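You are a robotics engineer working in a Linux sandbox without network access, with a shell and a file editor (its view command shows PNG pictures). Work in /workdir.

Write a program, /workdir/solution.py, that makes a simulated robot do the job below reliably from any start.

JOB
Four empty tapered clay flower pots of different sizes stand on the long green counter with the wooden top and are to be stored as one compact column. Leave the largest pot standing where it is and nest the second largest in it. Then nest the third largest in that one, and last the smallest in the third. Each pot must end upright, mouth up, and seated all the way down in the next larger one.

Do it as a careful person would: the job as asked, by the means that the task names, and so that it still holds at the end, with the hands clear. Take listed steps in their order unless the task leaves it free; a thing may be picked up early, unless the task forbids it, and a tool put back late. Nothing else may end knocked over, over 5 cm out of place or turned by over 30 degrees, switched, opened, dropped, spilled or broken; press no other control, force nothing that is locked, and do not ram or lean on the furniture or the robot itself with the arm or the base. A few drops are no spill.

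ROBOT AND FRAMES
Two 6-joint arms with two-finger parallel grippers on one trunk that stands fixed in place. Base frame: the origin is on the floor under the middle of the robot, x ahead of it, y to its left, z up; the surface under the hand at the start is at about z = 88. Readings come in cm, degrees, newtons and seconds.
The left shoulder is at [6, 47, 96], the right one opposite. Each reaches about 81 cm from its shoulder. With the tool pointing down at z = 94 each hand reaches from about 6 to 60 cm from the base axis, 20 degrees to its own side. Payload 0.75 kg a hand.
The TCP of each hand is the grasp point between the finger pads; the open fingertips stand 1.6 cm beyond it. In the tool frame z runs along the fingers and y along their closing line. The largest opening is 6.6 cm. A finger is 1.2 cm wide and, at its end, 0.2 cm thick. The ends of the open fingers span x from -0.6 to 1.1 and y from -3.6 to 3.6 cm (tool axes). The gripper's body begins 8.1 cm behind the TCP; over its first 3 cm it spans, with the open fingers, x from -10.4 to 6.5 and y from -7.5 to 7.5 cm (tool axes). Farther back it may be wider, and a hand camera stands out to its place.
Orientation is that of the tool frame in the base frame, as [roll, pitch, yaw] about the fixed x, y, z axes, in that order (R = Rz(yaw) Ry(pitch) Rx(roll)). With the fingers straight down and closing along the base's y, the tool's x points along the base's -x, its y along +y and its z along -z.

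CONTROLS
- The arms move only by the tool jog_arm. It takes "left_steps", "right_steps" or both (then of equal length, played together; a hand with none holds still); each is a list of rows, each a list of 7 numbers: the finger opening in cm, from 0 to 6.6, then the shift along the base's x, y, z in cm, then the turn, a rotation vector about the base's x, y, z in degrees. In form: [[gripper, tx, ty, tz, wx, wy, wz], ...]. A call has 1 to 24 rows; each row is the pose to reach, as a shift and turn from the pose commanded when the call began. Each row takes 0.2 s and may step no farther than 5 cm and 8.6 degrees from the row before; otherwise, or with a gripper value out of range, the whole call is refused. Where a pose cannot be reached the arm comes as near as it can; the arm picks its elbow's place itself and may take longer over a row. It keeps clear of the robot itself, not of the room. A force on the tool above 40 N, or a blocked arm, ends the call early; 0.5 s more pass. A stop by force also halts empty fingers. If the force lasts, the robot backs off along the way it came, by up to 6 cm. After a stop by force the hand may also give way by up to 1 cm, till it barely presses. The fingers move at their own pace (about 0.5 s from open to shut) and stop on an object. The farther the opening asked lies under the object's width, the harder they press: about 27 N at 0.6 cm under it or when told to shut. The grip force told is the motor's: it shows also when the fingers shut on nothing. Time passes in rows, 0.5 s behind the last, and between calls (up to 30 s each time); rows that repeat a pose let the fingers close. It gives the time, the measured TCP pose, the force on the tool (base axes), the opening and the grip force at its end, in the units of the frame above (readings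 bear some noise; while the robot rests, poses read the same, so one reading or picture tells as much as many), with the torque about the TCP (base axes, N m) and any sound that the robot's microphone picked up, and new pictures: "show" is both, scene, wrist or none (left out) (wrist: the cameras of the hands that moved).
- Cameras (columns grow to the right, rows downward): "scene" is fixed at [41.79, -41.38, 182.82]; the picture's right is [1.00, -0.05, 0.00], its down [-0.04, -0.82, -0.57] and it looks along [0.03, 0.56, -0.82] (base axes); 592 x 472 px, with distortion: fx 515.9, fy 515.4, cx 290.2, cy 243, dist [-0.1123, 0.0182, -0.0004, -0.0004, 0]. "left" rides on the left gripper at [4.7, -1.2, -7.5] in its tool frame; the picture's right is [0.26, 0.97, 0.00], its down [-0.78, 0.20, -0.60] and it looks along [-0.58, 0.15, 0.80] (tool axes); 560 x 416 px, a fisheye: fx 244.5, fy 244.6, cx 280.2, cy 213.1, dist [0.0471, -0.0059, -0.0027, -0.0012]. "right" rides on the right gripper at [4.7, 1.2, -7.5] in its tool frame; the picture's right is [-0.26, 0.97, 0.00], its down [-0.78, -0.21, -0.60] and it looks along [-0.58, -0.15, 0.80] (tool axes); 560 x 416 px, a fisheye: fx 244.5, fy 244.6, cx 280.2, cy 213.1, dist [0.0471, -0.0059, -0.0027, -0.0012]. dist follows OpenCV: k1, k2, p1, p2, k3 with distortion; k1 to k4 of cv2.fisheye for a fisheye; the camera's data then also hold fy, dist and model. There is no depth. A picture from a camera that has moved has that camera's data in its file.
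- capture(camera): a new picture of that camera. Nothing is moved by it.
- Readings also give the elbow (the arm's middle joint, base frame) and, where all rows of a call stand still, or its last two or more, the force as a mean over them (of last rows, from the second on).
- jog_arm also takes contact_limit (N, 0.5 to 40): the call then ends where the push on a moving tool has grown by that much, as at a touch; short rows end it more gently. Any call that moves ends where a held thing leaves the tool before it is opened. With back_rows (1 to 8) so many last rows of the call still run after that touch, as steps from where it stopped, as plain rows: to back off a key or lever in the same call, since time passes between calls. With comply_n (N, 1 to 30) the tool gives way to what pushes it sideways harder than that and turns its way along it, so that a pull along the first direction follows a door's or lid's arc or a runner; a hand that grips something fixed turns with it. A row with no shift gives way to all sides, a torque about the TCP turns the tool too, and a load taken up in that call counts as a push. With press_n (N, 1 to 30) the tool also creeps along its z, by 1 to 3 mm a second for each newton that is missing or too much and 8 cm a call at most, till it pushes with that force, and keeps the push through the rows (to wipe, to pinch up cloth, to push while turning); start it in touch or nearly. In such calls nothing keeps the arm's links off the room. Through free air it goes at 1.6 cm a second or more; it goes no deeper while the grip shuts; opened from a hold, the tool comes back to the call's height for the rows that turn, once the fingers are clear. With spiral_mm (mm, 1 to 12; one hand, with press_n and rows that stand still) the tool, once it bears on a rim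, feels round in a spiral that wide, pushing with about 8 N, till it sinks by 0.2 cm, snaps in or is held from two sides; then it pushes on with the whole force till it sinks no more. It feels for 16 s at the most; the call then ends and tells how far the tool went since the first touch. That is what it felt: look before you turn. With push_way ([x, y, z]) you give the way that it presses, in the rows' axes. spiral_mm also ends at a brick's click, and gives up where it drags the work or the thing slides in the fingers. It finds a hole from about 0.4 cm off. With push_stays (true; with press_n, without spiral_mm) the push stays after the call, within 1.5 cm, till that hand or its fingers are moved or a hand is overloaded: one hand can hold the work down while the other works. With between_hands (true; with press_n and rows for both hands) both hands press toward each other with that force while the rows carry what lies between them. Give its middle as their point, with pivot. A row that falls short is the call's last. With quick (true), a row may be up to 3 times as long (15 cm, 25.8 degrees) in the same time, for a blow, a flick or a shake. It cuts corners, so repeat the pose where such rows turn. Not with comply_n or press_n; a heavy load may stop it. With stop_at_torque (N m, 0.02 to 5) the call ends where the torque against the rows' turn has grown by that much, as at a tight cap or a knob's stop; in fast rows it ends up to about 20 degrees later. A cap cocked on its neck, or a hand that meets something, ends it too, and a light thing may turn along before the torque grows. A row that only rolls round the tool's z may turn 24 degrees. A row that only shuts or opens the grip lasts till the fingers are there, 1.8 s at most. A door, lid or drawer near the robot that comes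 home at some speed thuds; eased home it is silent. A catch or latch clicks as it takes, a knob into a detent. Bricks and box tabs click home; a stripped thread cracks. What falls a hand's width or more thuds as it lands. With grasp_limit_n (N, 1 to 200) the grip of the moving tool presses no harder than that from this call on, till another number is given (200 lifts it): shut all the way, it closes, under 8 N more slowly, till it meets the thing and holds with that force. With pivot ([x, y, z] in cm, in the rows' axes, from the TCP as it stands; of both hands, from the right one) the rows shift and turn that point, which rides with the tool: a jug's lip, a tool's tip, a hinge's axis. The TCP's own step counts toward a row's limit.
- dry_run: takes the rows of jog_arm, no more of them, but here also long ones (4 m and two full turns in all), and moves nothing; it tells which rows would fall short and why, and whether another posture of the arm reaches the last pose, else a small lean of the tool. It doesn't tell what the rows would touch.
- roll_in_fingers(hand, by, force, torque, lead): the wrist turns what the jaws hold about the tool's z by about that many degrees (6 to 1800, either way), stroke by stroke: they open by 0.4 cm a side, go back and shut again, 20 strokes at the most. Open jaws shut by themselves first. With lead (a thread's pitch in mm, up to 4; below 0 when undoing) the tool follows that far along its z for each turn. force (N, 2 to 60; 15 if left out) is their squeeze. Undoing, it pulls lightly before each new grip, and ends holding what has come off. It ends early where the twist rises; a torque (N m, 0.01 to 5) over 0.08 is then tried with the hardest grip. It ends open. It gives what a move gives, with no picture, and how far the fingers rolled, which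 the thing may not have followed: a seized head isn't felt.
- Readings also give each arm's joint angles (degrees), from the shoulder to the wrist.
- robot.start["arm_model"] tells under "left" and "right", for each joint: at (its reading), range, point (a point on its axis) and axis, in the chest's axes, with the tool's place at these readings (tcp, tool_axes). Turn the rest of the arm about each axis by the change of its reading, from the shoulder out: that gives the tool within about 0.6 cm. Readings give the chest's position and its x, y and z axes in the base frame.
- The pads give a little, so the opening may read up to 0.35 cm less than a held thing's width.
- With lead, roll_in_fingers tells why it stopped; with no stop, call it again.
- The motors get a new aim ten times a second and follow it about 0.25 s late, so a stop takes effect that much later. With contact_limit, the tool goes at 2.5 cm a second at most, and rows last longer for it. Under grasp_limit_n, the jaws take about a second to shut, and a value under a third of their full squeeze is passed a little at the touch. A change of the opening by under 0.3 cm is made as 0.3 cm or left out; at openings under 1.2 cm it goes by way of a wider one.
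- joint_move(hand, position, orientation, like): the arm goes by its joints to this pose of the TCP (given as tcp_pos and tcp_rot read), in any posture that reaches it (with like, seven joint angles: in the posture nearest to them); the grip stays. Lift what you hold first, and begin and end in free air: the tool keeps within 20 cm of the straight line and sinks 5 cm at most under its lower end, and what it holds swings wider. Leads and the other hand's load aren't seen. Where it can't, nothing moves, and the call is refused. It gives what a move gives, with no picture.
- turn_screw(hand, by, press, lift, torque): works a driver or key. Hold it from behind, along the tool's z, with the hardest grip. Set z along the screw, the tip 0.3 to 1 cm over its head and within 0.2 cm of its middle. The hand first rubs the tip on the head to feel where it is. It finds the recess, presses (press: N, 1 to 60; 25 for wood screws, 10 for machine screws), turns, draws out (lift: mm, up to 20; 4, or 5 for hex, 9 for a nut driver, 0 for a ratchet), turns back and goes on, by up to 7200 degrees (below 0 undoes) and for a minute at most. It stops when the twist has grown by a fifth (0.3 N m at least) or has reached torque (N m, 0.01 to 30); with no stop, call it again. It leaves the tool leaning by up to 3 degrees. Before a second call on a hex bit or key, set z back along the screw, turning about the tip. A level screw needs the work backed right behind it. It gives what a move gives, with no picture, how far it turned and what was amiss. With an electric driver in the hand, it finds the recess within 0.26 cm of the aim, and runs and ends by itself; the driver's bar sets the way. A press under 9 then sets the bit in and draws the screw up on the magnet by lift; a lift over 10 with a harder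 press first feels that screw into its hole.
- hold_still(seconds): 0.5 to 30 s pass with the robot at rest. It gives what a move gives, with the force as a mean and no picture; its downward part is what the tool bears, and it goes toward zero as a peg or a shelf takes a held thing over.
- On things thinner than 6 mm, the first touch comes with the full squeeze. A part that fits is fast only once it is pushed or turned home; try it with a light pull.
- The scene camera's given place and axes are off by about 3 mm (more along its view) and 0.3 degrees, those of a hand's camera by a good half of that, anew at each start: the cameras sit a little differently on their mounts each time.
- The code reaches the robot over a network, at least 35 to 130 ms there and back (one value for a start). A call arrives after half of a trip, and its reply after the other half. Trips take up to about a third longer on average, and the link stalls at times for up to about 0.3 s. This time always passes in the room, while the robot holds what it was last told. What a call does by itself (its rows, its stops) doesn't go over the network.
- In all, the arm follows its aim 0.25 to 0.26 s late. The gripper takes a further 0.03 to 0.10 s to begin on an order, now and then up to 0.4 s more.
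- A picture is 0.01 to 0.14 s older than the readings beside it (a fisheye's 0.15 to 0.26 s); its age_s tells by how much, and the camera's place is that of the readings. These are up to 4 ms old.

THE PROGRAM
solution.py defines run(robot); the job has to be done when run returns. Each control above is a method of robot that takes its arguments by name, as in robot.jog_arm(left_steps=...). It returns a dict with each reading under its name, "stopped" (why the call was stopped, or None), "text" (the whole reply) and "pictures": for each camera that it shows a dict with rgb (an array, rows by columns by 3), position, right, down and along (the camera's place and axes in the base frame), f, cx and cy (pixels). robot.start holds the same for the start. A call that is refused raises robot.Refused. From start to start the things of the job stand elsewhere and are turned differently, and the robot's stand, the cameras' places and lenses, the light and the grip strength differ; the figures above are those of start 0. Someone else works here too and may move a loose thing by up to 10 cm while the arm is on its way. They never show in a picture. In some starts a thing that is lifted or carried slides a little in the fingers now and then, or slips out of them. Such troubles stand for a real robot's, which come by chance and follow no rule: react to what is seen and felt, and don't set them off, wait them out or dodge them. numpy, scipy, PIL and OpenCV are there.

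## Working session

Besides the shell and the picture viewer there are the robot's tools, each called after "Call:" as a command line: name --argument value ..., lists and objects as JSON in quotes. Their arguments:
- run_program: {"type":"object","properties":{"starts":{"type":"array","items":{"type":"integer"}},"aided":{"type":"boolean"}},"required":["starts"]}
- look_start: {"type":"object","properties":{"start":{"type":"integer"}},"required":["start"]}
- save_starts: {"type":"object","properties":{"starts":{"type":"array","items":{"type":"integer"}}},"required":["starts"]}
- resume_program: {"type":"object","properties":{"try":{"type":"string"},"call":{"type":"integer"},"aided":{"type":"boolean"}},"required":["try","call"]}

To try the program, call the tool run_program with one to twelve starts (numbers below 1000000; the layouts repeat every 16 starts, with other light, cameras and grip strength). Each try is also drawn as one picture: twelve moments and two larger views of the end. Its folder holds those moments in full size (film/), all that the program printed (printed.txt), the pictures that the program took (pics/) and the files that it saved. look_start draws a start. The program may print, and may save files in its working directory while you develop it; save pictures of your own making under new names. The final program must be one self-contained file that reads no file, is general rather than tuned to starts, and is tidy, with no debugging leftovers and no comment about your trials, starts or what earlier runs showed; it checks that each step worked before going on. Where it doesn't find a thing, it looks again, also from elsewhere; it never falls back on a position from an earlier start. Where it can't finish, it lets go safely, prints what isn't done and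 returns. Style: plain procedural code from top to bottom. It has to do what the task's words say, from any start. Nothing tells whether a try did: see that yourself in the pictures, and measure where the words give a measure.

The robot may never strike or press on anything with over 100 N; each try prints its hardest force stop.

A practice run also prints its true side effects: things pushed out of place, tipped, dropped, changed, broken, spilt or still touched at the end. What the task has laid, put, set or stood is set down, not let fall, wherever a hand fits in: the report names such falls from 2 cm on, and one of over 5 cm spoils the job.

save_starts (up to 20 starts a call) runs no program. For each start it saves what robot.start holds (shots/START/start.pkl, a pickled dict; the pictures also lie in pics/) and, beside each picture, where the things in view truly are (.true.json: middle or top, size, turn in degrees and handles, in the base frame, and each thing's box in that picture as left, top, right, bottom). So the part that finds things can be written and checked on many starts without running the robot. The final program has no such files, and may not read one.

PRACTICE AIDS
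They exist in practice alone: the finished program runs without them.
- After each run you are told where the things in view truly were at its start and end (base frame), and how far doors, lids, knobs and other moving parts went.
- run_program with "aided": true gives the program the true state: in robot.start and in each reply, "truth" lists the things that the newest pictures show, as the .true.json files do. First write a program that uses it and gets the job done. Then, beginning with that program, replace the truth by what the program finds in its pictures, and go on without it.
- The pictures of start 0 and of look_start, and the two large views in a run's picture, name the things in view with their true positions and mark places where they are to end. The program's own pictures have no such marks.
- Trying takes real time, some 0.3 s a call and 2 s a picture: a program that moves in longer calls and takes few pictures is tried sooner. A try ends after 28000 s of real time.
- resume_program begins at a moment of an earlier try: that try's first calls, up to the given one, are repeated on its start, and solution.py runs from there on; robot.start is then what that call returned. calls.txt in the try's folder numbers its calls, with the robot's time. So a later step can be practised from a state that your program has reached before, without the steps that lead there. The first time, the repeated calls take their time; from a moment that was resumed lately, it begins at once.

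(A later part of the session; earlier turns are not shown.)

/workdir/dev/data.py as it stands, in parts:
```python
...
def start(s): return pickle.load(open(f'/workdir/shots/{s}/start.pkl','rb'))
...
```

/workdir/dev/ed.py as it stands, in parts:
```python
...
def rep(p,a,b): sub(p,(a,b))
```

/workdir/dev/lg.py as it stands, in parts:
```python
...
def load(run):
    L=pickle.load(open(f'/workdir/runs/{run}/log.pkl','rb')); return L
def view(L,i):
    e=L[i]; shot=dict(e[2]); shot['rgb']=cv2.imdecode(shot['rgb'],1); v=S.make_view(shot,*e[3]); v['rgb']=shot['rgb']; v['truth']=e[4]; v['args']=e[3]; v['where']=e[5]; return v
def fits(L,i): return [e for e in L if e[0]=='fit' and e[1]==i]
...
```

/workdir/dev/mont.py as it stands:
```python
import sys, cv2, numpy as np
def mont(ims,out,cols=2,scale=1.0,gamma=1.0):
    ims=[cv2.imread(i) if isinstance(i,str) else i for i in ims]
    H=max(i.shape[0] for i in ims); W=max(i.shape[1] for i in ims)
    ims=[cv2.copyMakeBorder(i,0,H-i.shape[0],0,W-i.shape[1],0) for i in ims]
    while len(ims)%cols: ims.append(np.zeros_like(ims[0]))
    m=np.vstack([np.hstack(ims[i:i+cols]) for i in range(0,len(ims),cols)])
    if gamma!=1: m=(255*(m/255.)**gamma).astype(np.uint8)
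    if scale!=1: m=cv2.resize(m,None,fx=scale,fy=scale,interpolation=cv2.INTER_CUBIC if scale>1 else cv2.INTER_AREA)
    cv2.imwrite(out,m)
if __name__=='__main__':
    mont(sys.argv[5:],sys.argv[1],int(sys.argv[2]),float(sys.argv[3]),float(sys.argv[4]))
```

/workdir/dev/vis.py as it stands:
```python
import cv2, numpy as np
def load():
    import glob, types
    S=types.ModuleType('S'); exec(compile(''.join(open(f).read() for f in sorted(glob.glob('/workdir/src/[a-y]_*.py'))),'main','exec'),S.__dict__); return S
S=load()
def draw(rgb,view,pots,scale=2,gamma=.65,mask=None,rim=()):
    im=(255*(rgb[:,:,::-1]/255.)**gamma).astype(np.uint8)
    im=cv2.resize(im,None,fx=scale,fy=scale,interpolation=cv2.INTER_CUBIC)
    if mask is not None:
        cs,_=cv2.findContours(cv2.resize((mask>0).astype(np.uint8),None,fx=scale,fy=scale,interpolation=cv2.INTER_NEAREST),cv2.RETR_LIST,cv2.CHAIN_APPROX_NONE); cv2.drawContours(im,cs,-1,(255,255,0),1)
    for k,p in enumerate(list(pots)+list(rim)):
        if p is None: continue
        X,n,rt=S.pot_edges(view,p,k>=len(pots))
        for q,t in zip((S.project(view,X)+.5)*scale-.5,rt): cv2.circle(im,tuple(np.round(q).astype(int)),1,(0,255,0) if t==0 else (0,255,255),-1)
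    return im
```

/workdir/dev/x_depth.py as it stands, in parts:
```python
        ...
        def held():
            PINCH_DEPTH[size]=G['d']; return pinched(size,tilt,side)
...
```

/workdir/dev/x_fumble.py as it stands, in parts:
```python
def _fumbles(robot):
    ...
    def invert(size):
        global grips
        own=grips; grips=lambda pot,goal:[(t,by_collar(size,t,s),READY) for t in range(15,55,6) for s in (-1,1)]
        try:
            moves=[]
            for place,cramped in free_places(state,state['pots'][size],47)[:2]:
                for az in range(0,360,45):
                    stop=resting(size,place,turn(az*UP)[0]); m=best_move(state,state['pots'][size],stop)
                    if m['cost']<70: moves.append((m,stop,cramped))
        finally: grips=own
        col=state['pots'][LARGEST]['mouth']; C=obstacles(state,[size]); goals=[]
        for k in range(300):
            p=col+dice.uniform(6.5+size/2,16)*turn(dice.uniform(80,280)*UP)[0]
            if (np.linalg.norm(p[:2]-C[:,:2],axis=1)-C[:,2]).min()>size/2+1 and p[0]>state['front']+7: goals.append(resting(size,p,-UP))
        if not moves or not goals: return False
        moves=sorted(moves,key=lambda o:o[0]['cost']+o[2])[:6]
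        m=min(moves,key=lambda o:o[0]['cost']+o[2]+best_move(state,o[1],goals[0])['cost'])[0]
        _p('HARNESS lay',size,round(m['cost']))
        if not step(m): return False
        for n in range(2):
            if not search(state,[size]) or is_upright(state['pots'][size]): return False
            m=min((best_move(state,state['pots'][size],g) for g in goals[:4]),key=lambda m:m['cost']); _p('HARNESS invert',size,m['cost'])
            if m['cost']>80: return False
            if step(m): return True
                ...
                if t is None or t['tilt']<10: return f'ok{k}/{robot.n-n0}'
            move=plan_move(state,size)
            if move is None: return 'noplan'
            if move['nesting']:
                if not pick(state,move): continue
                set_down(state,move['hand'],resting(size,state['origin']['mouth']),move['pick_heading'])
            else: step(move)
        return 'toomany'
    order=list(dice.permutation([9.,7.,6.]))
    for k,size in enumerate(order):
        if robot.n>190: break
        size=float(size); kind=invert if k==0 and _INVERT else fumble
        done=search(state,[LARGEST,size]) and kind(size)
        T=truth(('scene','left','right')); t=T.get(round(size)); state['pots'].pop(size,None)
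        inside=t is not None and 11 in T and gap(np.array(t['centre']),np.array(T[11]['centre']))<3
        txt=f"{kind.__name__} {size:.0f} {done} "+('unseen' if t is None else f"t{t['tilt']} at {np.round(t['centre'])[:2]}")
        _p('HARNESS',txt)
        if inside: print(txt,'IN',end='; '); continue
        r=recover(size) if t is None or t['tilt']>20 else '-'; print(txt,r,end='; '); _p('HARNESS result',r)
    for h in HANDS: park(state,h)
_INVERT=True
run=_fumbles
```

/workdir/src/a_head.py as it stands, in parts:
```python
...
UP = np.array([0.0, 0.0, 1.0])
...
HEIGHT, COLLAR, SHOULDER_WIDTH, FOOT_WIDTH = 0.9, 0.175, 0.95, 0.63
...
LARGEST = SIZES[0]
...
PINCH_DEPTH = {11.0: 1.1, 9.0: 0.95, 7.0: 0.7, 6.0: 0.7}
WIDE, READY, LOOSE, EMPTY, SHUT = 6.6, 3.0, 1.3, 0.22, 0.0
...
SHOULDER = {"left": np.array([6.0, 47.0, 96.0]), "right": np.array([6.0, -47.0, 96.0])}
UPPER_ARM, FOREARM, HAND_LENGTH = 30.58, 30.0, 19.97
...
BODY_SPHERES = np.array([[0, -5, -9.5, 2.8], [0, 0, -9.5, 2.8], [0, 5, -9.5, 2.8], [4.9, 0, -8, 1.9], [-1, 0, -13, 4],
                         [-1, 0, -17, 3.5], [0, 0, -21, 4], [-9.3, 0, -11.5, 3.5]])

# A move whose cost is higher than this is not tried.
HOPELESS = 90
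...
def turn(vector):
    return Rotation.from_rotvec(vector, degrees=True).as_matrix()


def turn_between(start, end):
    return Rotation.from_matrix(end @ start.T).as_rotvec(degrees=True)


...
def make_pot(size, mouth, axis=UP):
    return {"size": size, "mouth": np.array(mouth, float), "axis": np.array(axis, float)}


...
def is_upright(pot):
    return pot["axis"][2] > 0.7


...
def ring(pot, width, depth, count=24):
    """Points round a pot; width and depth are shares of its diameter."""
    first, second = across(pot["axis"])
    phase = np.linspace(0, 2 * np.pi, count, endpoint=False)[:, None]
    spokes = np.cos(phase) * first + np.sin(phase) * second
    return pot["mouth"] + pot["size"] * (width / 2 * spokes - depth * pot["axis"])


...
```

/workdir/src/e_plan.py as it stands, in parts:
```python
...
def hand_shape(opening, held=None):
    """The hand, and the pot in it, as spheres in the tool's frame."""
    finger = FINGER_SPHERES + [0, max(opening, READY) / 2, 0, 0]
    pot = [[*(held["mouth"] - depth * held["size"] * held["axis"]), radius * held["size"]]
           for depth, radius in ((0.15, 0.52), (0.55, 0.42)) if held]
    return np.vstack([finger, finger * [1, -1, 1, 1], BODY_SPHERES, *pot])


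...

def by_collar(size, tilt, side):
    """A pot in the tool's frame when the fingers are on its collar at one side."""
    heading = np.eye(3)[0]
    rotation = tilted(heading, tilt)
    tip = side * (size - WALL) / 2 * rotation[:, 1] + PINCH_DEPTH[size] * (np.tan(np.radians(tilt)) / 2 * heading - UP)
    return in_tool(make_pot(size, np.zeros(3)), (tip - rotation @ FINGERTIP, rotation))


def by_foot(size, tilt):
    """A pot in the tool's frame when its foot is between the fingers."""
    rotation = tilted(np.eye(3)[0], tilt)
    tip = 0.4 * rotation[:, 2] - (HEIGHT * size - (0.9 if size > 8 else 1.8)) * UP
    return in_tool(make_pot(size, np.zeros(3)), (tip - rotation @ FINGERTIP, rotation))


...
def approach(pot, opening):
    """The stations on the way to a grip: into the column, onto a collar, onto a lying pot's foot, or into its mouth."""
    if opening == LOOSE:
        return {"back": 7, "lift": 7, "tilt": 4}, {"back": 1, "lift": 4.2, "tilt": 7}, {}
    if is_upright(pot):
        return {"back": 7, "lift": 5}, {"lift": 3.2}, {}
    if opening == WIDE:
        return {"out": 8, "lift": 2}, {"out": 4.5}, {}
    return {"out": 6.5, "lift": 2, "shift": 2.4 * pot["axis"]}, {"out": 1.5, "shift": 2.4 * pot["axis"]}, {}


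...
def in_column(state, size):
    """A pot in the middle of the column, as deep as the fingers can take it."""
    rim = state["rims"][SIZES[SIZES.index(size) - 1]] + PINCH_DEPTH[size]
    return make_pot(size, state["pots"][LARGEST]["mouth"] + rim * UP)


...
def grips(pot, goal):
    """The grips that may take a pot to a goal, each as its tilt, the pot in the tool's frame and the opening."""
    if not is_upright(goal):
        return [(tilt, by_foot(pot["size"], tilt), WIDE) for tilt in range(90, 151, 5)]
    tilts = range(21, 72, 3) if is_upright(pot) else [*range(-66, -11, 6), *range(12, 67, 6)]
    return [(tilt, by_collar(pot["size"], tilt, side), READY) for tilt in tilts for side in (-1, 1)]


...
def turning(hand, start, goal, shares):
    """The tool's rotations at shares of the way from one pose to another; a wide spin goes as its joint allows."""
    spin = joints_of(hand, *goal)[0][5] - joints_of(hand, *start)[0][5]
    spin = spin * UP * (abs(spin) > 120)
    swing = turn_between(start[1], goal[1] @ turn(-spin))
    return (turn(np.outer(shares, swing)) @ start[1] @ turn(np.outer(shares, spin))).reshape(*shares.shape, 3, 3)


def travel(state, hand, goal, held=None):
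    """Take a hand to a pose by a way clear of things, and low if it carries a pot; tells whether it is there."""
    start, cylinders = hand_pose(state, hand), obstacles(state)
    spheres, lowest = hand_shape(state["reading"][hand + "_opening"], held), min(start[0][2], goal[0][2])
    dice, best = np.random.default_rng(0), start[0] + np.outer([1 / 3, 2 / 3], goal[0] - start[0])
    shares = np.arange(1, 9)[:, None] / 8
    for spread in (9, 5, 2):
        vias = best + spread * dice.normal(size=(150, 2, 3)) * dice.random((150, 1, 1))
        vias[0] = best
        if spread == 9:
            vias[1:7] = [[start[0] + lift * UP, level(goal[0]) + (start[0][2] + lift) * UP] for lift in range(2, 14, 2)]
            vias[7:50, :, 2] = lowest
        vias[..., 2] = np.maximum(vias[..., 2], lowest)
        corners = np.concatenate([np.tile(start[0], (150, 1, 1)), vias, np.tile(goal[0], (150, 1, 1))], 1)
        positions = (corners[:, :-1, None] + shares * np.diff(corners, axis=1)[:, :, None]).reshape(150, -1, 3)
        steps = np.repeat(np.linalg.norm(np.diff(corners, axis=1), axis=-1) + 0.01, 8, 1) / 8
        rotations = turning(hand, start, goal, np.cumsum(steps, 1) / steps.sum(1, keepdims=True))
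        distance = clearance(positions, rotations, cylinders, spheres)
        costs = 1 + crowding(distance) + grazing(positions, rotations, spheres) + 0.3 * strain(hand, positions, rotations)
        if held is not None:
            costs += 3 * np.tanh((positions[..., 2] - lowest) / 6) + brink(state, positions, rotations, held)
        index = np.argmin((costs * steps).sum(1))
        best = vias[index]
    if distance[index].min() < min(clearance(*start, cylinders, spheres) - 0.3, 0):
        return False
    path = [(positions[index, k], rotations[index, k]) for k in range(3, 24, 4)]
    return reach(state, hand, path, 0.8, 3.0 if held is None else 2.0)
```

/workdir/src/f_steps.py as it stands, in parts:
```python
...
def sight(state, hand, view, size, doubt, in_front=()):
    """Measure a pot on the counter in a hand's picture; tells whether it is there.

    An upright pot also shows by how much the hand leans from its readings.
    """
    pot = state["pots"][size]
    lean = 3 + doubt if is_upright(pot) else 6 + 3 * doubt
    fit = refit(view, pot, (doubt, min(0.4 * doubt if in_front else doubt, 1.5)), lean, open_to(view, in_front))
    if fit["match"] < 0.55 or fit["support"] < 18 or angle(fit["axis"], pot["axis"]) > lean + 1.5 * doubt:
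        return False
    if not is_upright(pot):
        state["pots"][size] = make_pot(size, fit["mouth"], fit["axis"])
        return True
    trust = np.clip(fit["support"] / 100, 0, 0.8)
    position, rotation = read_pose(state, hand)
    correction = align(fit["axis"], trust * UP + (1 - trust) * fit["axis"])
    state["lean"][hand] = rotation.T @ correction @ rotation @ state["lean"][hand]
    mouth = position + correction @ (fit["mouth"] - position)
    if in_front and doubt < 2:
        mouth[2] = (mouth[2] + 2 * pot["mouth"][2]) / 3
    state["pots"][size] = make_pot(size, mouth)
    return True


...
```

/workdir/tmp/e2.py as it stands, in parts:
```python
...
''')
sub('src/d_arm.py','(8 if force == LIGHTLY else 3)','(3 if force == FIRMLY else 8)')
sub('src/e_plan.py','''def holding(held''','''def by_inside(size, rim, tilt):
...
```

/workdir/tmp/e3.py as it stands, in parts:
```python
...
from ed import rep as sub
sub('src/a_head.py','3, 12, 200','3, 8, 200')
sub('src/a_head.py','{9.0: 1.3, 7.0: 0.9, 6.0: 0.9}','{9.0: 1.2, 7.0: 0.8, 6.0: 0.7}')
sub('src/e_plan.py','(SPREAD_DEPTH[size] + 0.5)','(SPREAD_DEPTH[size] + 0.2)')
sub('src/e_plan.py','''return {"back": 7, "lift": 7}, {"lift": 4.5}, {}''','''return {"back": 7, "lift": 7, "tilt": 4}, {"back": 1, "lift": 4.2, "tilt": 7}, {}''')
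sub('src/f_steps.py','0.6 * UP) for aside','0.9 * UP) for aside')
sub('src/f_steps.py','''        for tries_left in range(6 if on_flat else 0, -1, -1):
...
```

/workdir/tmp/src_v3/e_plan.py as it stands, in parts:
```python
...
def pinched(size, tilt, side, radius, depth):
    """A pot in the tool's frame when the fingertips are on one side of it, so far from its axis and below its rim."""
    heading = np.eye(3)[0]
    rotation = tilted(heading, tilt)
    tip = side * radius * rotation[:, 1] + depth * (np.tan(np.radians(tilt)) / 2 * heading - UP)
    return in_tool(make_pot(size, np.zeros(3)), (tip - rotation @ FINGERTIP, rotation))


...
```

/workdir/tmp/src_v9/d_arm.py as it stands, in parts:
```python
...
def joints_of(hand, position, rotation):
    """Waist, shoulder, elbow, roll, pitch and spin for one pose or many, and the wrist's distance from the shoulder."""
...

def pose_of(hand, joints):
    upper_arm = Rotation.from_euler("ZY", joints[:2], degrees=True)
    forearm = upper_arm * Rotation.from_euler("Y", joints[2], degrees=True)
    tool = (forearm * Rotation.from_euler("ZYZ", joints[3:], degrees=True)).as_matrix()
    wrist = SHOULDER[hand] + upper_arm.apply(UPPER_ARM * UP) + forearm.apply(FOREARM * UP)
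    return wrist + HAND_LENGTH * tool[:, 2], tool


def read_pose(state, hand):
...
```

```bash
cd /workdir/dev && python lg.py x0.95 c3 044_start2 210 218 222 044_start5 163 171 175 044_start4 173 179 189
```

```text
(no output)
```

View /workdir/tmp/a.png

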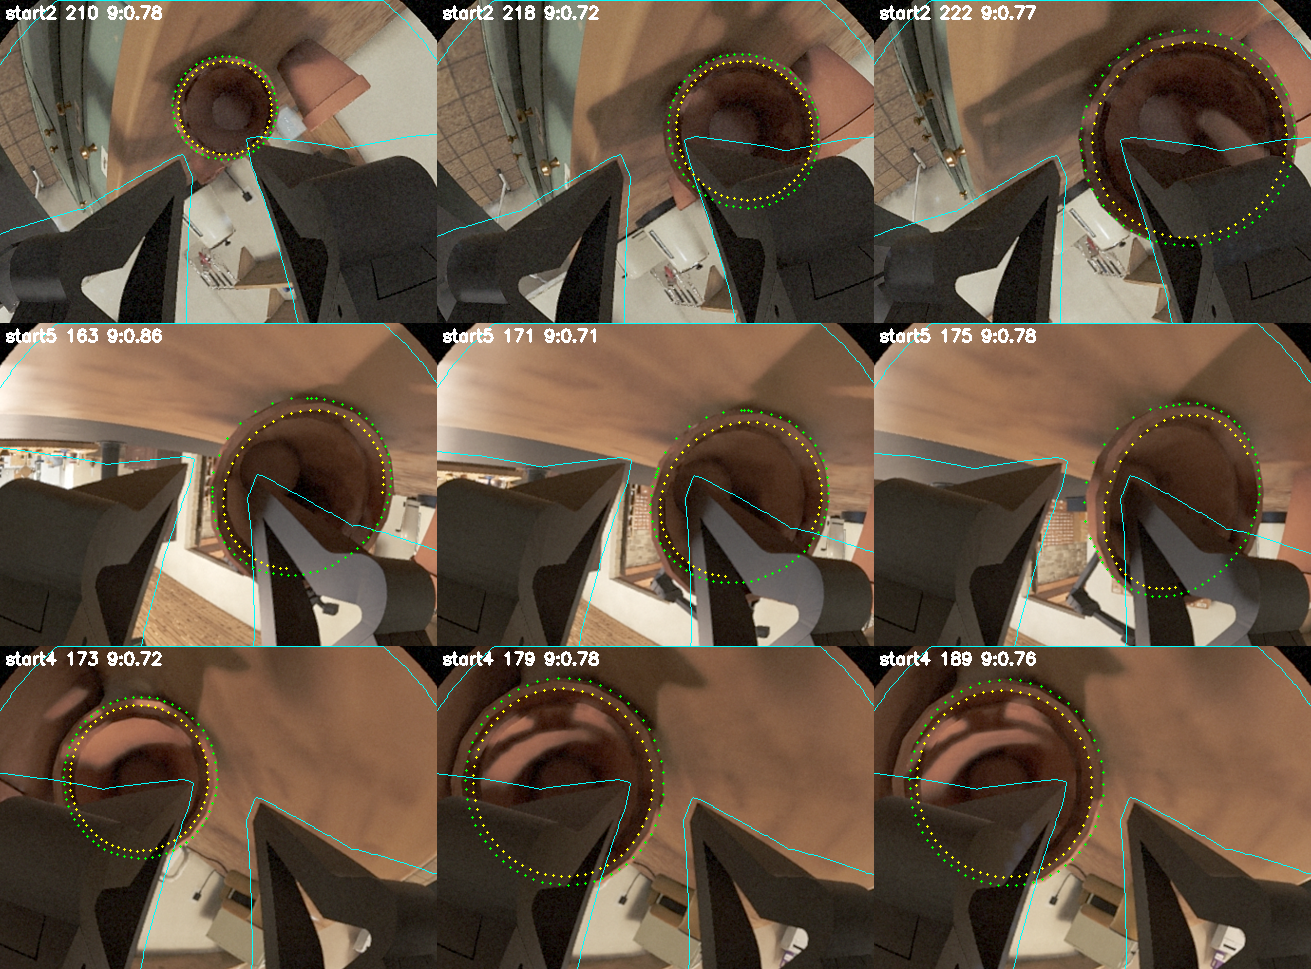

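```bash
cd /workdir && python - <<'E'
import sys; sys.path.insert(0,'dev')
from ed import rep
f='src/e_plan.py'
rep(f,'''    """The tool's rotations at shares of the way from one pose to another; a wide spin goes as its joint allows."""
    spin = joints_of(hand, *goal)[0][5] - joints_of(hand, *start)[0][5]
    spin = spin * UP * (abs(spin) > 120)
    swing = turn_between(start[1], goal[1] @ turn(-spin))
    return (turn(np.outer(shares, swing)) @ start[1] @ turn(np.outer(shares, spin))).reshape(*shares.shape, 3, 3)
''','''    """The tool's rotations at shares of the way from one pose to another: the shortest turn, if the joints allow it."""
    swing, probes = turn_between(start[1], goal[1]), np.linspace(0, 1, 30)[:, None]
    joints = joints_of(hand, start[0] + probes * (goal[0] - start[0]), turn(probes * swing) @ start[1])[0]
    if np.abs(np.diff(joints, axis=0)).max() < 90:
        return turn(np.outer(shares, swing)) @ start[1]
    return pose_of(hand, joints[0] + np.outer(shares, joints[-1] - joints[0]))[1]
''')
rep(f,"turning(hand, start, goal, np.cumsum(steps, 1) / steps.sum(1, keepdims=True))","turning(hand, start, goal, np.cumsum(steps, 1) / steps.sum(1, keepdims=True)).reshape(150, -1, 3, 3)")
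rep(f,'''    pot = [[*(held["mouth"] - depth * held["size"] * held["axis"]), radius * held["size"]]
           for depth, radius in ((0.15, 0.52), (0.55, 0.42)) if held]
    return np.vstack([finger, finger * [1, -1, 1, 1], BODY_SPHERES, *pot])
''','''    pot = [[*middle, radius * held["size"]] for width, depth, count, radius in POT_SPHERES if held
           for middle in ring(held, width, depth, count)]
    return np.vstack([finger, finger * [1, -1, 1, 1], BODY_SPHERES, *pot])
''')
rep(f,'''def by_collar(size, tilt, side):
    """A pot in the tool's frame when the fingers are on its collar at one side."""''','''def by_collar(size, tilt, side, depth):
    """A pot in the tool's frame when the fingers are on its collar at one side, so deep below the rim."""''')
rep(f,"rotation[:, 1] + PINCH_DEPTH[size] * (np.tan","rotation[:, 1] + depth * (np.tan")
rep(f,'''    if not is_upright(goal):
        return [(tilt, by_foot(pot["size"], tilt), WIDE) for tilt in range(90, 151, 5)]
    tilts = range(21, 72, 3) if is_upright(pot) else [*range(-66, -11, 6), *range(12, 67, 6)]
    return [(tilt, by_collar(pot["size"], tilt, side), READY) for tilt in tilts for side in (-1, 1)]
''','''    size = pot["size"]
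    if not is_upright(goal):
        return [(tilt, by_foot(size, tilt), WIDE) for tilt in range(90, 151, 5)]
    tilts = range(21, 72, 3) if is_upright(pot) else [*range(-66, -11, 6), *range(12, 67, 6)]
    depth = PINCH_DEPTH[size] if is_upright(pot) else COLLAR * size
    return [(tilt, by_collar(size, tilt, side, depth), READY) for tilt in tilts for side in (-1, 1)]
''')
rep(f,"onto a collar, onto a lying pot's foot, or into its mouth","onto a collar, onto a fallen pot's foot or into its mouth")
f='src/a_head.py'
rep(f,'''# A move whose cost''','''# A held pot as rings of spheres: the ring's width and depth, the number of spheres and their radius.
POT_SPHERES = (0.76, 0.1, 12, 0.14), (0.0, 0.55, 1, 0.42)

# A move whose cost''')
f='src/d_arm.py'
rep(f,'''def pose_of(hand, joints):
    upper_arm = Rotation.from_euler("ZY", joints[:2], degrees=True)
    forearm = upper_arm * Rotation.from_euler("Y", joints[2], degrees=True)
    tool = (forearm * Rotation.from_euler("ZYZ", joints[3:], degrees=True)).as_matrix()
    wrist = SHOULDER[hand] + upper_arm.apply(UPPER_ARM * UP) + forearm.apply(FOREARM * UP)
    return wrist + HAND_LENGTH * tool[:, 2], tool
''','''def pose_of(hand, joints):
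    """The pose for one set of joint angles or many."""
    upper_arm = Rotation.from_euler("ZY", joints[..., :2], degrees=True)
    forearm = Rotation.from_euler("ZY", joints[..., :2] + joints[..., 2:3] * [0, 1], degrees=True)
    tool = (forearm * Rotation.from_euler("ZYZ", joints[..., 3:], degrees=True)).as_matrix()
    wrist = SHOULDER[hand] + upper_arm.apply(UPPER_ARM * UP) + forearm.apply(FOREARM * UP)
    return wrist + HAND_LENGTH * tool[..., 2], tool
''')
f='src/f_steps.py'
rep(f,'''    lean = 3 + doubt if is_upright(pot) else 6 + 3 * doubt
''','''    lean, limit = (3 + doubt, 3 + 2.5 * doubt) if is_upright(pot) else (2 + 4 * doubt, 9 + 4 * doubt)
''')
rep(f,'> lean + 1.5 * doubt:','> limit:')
f='dev/x_fumble.py'
rep(f,"by_collar(size,t,s)","by_collar(size,t,s,PINCH_DEPTH[size])")
rep(f,"_INVERT=True","def in_column(state,size): return make_pot(size,state['pots'][LARGEST]['mouth']+PINCH_DEPTH[size]*UP)\n_INVERT=True")
rep(f,"order=list(dice.permutation([9.,7.,6.]))","order=[6.,7.,9.] if seed%2 else [7.,6.,9.]")
rep(f,"if robot.n>190: break","if robot.n>170: break")
E
cat > dev/t_fit2.py <<'E'
# refit the logged views of fallen pots with the present prior
import lg,sys,numpy as np; from vis import S
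for run,ids in (('044_start2',(210,218,222)),('044_start5',(155,159,163,167,171,175)),('044_start4',(169,173,179,183,189))):
    L=lg.load(run); pot=lg.fits(L,ids[0])[0][2]; o=''
    for i in ids:
        v=lg.view(L,i); e=lg.fits(L,i)[0]; doubt=e[3][0]
        st={'pots':{9.:pot}}; ok=S.sight(st,'left',v,9.,doubt); pot=st['pots'][9.]; a=pot['axis']
        o+=f" {ok:d} {pot['mouth'].round(1)} az{np.degrees(np.arctan2(a[1],a[0])):.0f} r{np.degrees(np.arcsin(a[2])):.0f};"
    print(run,o)
E
cd dev; python t_fit2.py; python t_path.py 6 inv; python t_path.py 8 near; cd ..; python build.py; awk 'length>120{print FILENAME": "FNR}' solution.py
```

```text
044_start2  1 [ 35.9 -10.3  91.7] az130 r18; 1 [ 36.  -10.1  92. ] az128 r19; 1 [ 36.2 -10.   92.1] az132 r19;
044_start5  1 [45.3 13.1 94.5] az43 r8; 1 [45.3 13.5 94.1] az45 r8; 1 [45.1 13.4 93.8] az47 r13; 1 [45.  13.3 93.7] az47 r14; 1 [44.9 13.2 93.7] az48 r15; 1 [45.  13.5 93.7] az45 r15;
044_start4  1 [45.9  6.  92.6] az-134 r22; 1 [45.4  5.8 92.7] az-134 r23; 1 [45.4  5.7 92.7] az-133 r24; 1 [45.   5.7 92.8] az-130 r24; 1 [45.1  5.8 92.8] az-128 r26;
  0 D6 at [49. 15.] r15 a132 az15
     l o6.6 c30 [st41.0 sp-159..-6 p23..93 r24 z10.1 o6.5 up14] [st54.7 sp-166..-120 p16..93 r55 z1.2 o6.2 up2] 
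     l o3.0 c8 [st55.2 sp-116..1 p46..98 r67 z6.2 o1.0 up2] [st52.6 sp-30..5 p64..88 r70 z1.3 o4.2 up0]
  1 D7 at [ 51. -20.] r14 a275 az52
     r o6.6 c28 [st44.7 sp0..85 p62..93 r55 z9.0 o4.4 up14] [st48.4 sp84..135 p48..84 r59 z1.2 o3.6 up2] 
     r o3.0 c7 [st49.3 sp-30..132 p35..104 r67 z5.4 o0.1 up4] [st46.0 sp-33..12 p63..93 r71 z1.3 o5.2 up1]
  2 D9 at [45.  0.] r12 a138 az293
     r o6.6 c27 [st53.9 sp-85..6 p77..94 r61 z7.8 o5.5 up12] [st54.5 sp-137..-86 p54..69 r63 z1.3 o1.5 up5] 
     r o3.0 c7 [st55.8 sp-136..-118 p69..113 r72 z5.8 o-1.7 up8] [st51.6 sp-161..-130 p72..102 r74 z1.3 o4.7 up1]
  3 D6 at [43.  5.] r8 a125 az288
     l o6.6 c29 [st41.0 sp-158..-6 p24..93 r23 z10.1 o6.5 up14] [st54.1 sp-164..-125 p17..98 r52 z1.2 o-0.1 up2] 
     l o3.0 c6 [st55.9 sp-122..92 p101..122 r57 z6.8 o1.0 up6] [st53.2 sp54..97 p86..98 r59 z1.2 o6.2 up0]
  4 D7 at [34. -1.] r18 a182 az351
     l o6.6 c27 [st53.1 sp-10..82 p83..94 r50 z9.0 o6.0 up14] [st52.7 sp81..129 p65..84 r53 z1.2 o4.4 up3] 
     l o3.0 c7 [st54.8 sp-14..125 p41..106 r69 z5.7 o0.1 up4] [st52.1 sp-19..15 p69..95 r71 z1.2 o6.2 up1]
  5 D9 at [ 48. -15.] r17 a245 az186
     r o6.6 c26 [st55.0 sp0..75 p93..101 r58 z7.8 o5.5 up12] [st53.3 sp72..134 p60..88 r59 z1.3 o5.0 up5] 
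     r o3.0 c6 [st56.3 sp-127..130 p82..114 r60 z6.4 o-1.7 up8] [st53.8 sp-132..-98 p82..92 r62 z1.3 o5.3 up0]
  0 D6 at [52. 11.] r10 a132 az15
     l o3.0 c25 [st55.6 sp-6..16 p74..93 r70 z6.6 o4.1 up15] [st54.1 sp19..119 p72..75 r74 z1.3 o0.5 up1]
  1 D7 at [ 51. -16.] r10 a275 az52
     r o6.6 c16 [st52.8 sp-36..0 p73..93 r28 z10.3 o4.8 up13] [st54.6 sp-43..8 p44..66 r30 z1.9 o-0.6 up1] 
     l o3.0 c6 [st55.2 sp-6..109 p77..107 r58 z6.7 o5.5 up16] [st53.4 sp79..113 p83..96 r60 z1.3 o8.0 up0]
  2 D9 at [47. -1.] r10 a138 az293
     l o6.6 c16 [st52.2 sp-11..21 p57..93 r4 z11.4 o3.7 up13] [st54.5 sp-5..34 p39..51 r21 z1.8 o-1.4 up0] 
     r o3.0 c6 [st54.6 sp-112..0 p81..112 r56 z7.7 o3.8 up15] [st50.3 sp-117..-71 p83..99 r57 z1.2 o3.6 up0]
  3 D6 at [44.  5.] r8 a125 az288
     l o6.6 c19 [st42.1 sp-8..35 p32..93 r11 z9.5 o5.4 up14] [st53.7 sp-20..55 p19..37 r35 z1.9 o-1.2 up0] 
     r o3.0 c6 [st52.5 sp-110..0 p82..109 r54 z6.5 o3.2 up16] [st48.1 sp-114..-63 p79..97 r57 z1.2 o6.6 up0]
  4 D7 at [42. -0.] r11 a182 az351
     r o6.6 c14 [st55.0 sp0..64 p71..93 r6 z11.1 o4.9 up12] [st54.5 sp64..109 p62..64 r18 z1.9 o1.3 up0] 
     r o3.0 c7 [st54.5 sp-126..107 p24..99 r72 z7.0 o0.1 up5] [st53.6 sp-129..-94 p77..88 r58 z1.2 o4.3 up0]
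  5 D9 at [50. -9.] r11 a245 az186
     l o3.0 c10 [st54.7 sp-120..-6 p60..93 r64 z7.1 o4.5 up17] [st56.8 sp-115..-67 p61..92 r64 z1.4 o0.9 up0]
  6 D6 at [51. -0.] r9 a147 az133
     r o3.0 c13 [st53.8 sp0..28 p64..93 r74 z6.8 o5.1 up15] [st55.0 sp-8..12 p19..56 r75 z1.3 o0.8 up1]
  7 D7 at [ 50. -20.] r10 a263 az279
     r o3.0 c7 [st50.0 sp-84..0 p79..97 r62 z8.3 o5.5 up15] [st53.7 sp-86..-24 p74..96 r66 z1.6 o0.8 up0]
1347 lines
solution.py: 811
solution.py: 943
```

```bash
cd /workdir && ls && ls src tmp dev && wc -l solution.py && awk 'length>120{print FILENAME": "FNR": "length}' src/*.py
```

```text
build.py
dev
pics
runs
shots
solution.py
src
start0
tmp
dev:
calib.py
calib2.py
calls.py
col.py
cols.py
cz.py
data.py
depth.py
ed.py
explore_lib.py
geo.py
kin.py
lg.py
mk_deep.py
mont.py
plot.py
polar.py
prof.py
raw.py
rect.py
seg.sh
sm.py
t_clay.py
t_col.py
t_cover.py
t_cover2.py
t_cv.py
t_drive.py
t_edge.py
t_find.py
t_find2.py
t_fit2.py
t_flat.py
t_harm.py
t_harm2.py
t_held.py
t_jump.py
t_lag.py
t_loss.py
t_m.py
t_mill.py
t_mill2.py
t_mill3.py
t_miss.py
t_path.py
t_phase.py
t_pinch.py
t_plan.py
t_pol.py
t_refit.py
t_rel.py
t_scan.py
t_scan2.py
t_scene.py
t_seat.py
t_show.py
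t_slide.py
t_tau.py
t_tau2.py
t_tilt.py
t_tol.py
t_tone.py
t_tr.py
t_tr2.py
t_w.py
t_wall.py
tr.sh
track.py
vis.py
x_debug.py
x_deep.py
x_deep2.py
x_depth.py
x_drop.py
x_feel.py
x_fumble.py
x_inside.py
x_mill.py
x_moved.py
x_noop.py
x_resume.py
x_skew.py
x_spread.py
x_touch.py
x_twist.py
x_wall.py
zoom.py

src:
a_head.py
b_vision.py
c_mill.py
d_arm.py
e_plan.py
f_steps.py

tmp:
a.png
b.png
cols.pkl
e1.py
e2.py
e3.py
final_v9.py
m0.png
m1.png
m2.png
m3.png
prof.pkl
q.py
src_v1
src_v2
src_v3
src_v4
src_v5
src_v6
src_v6b
src_v7
src_v8
src_v9
1347 solution.py
src/e_plan.py: 156: 121
src/e_plan.py: 288: 122
```

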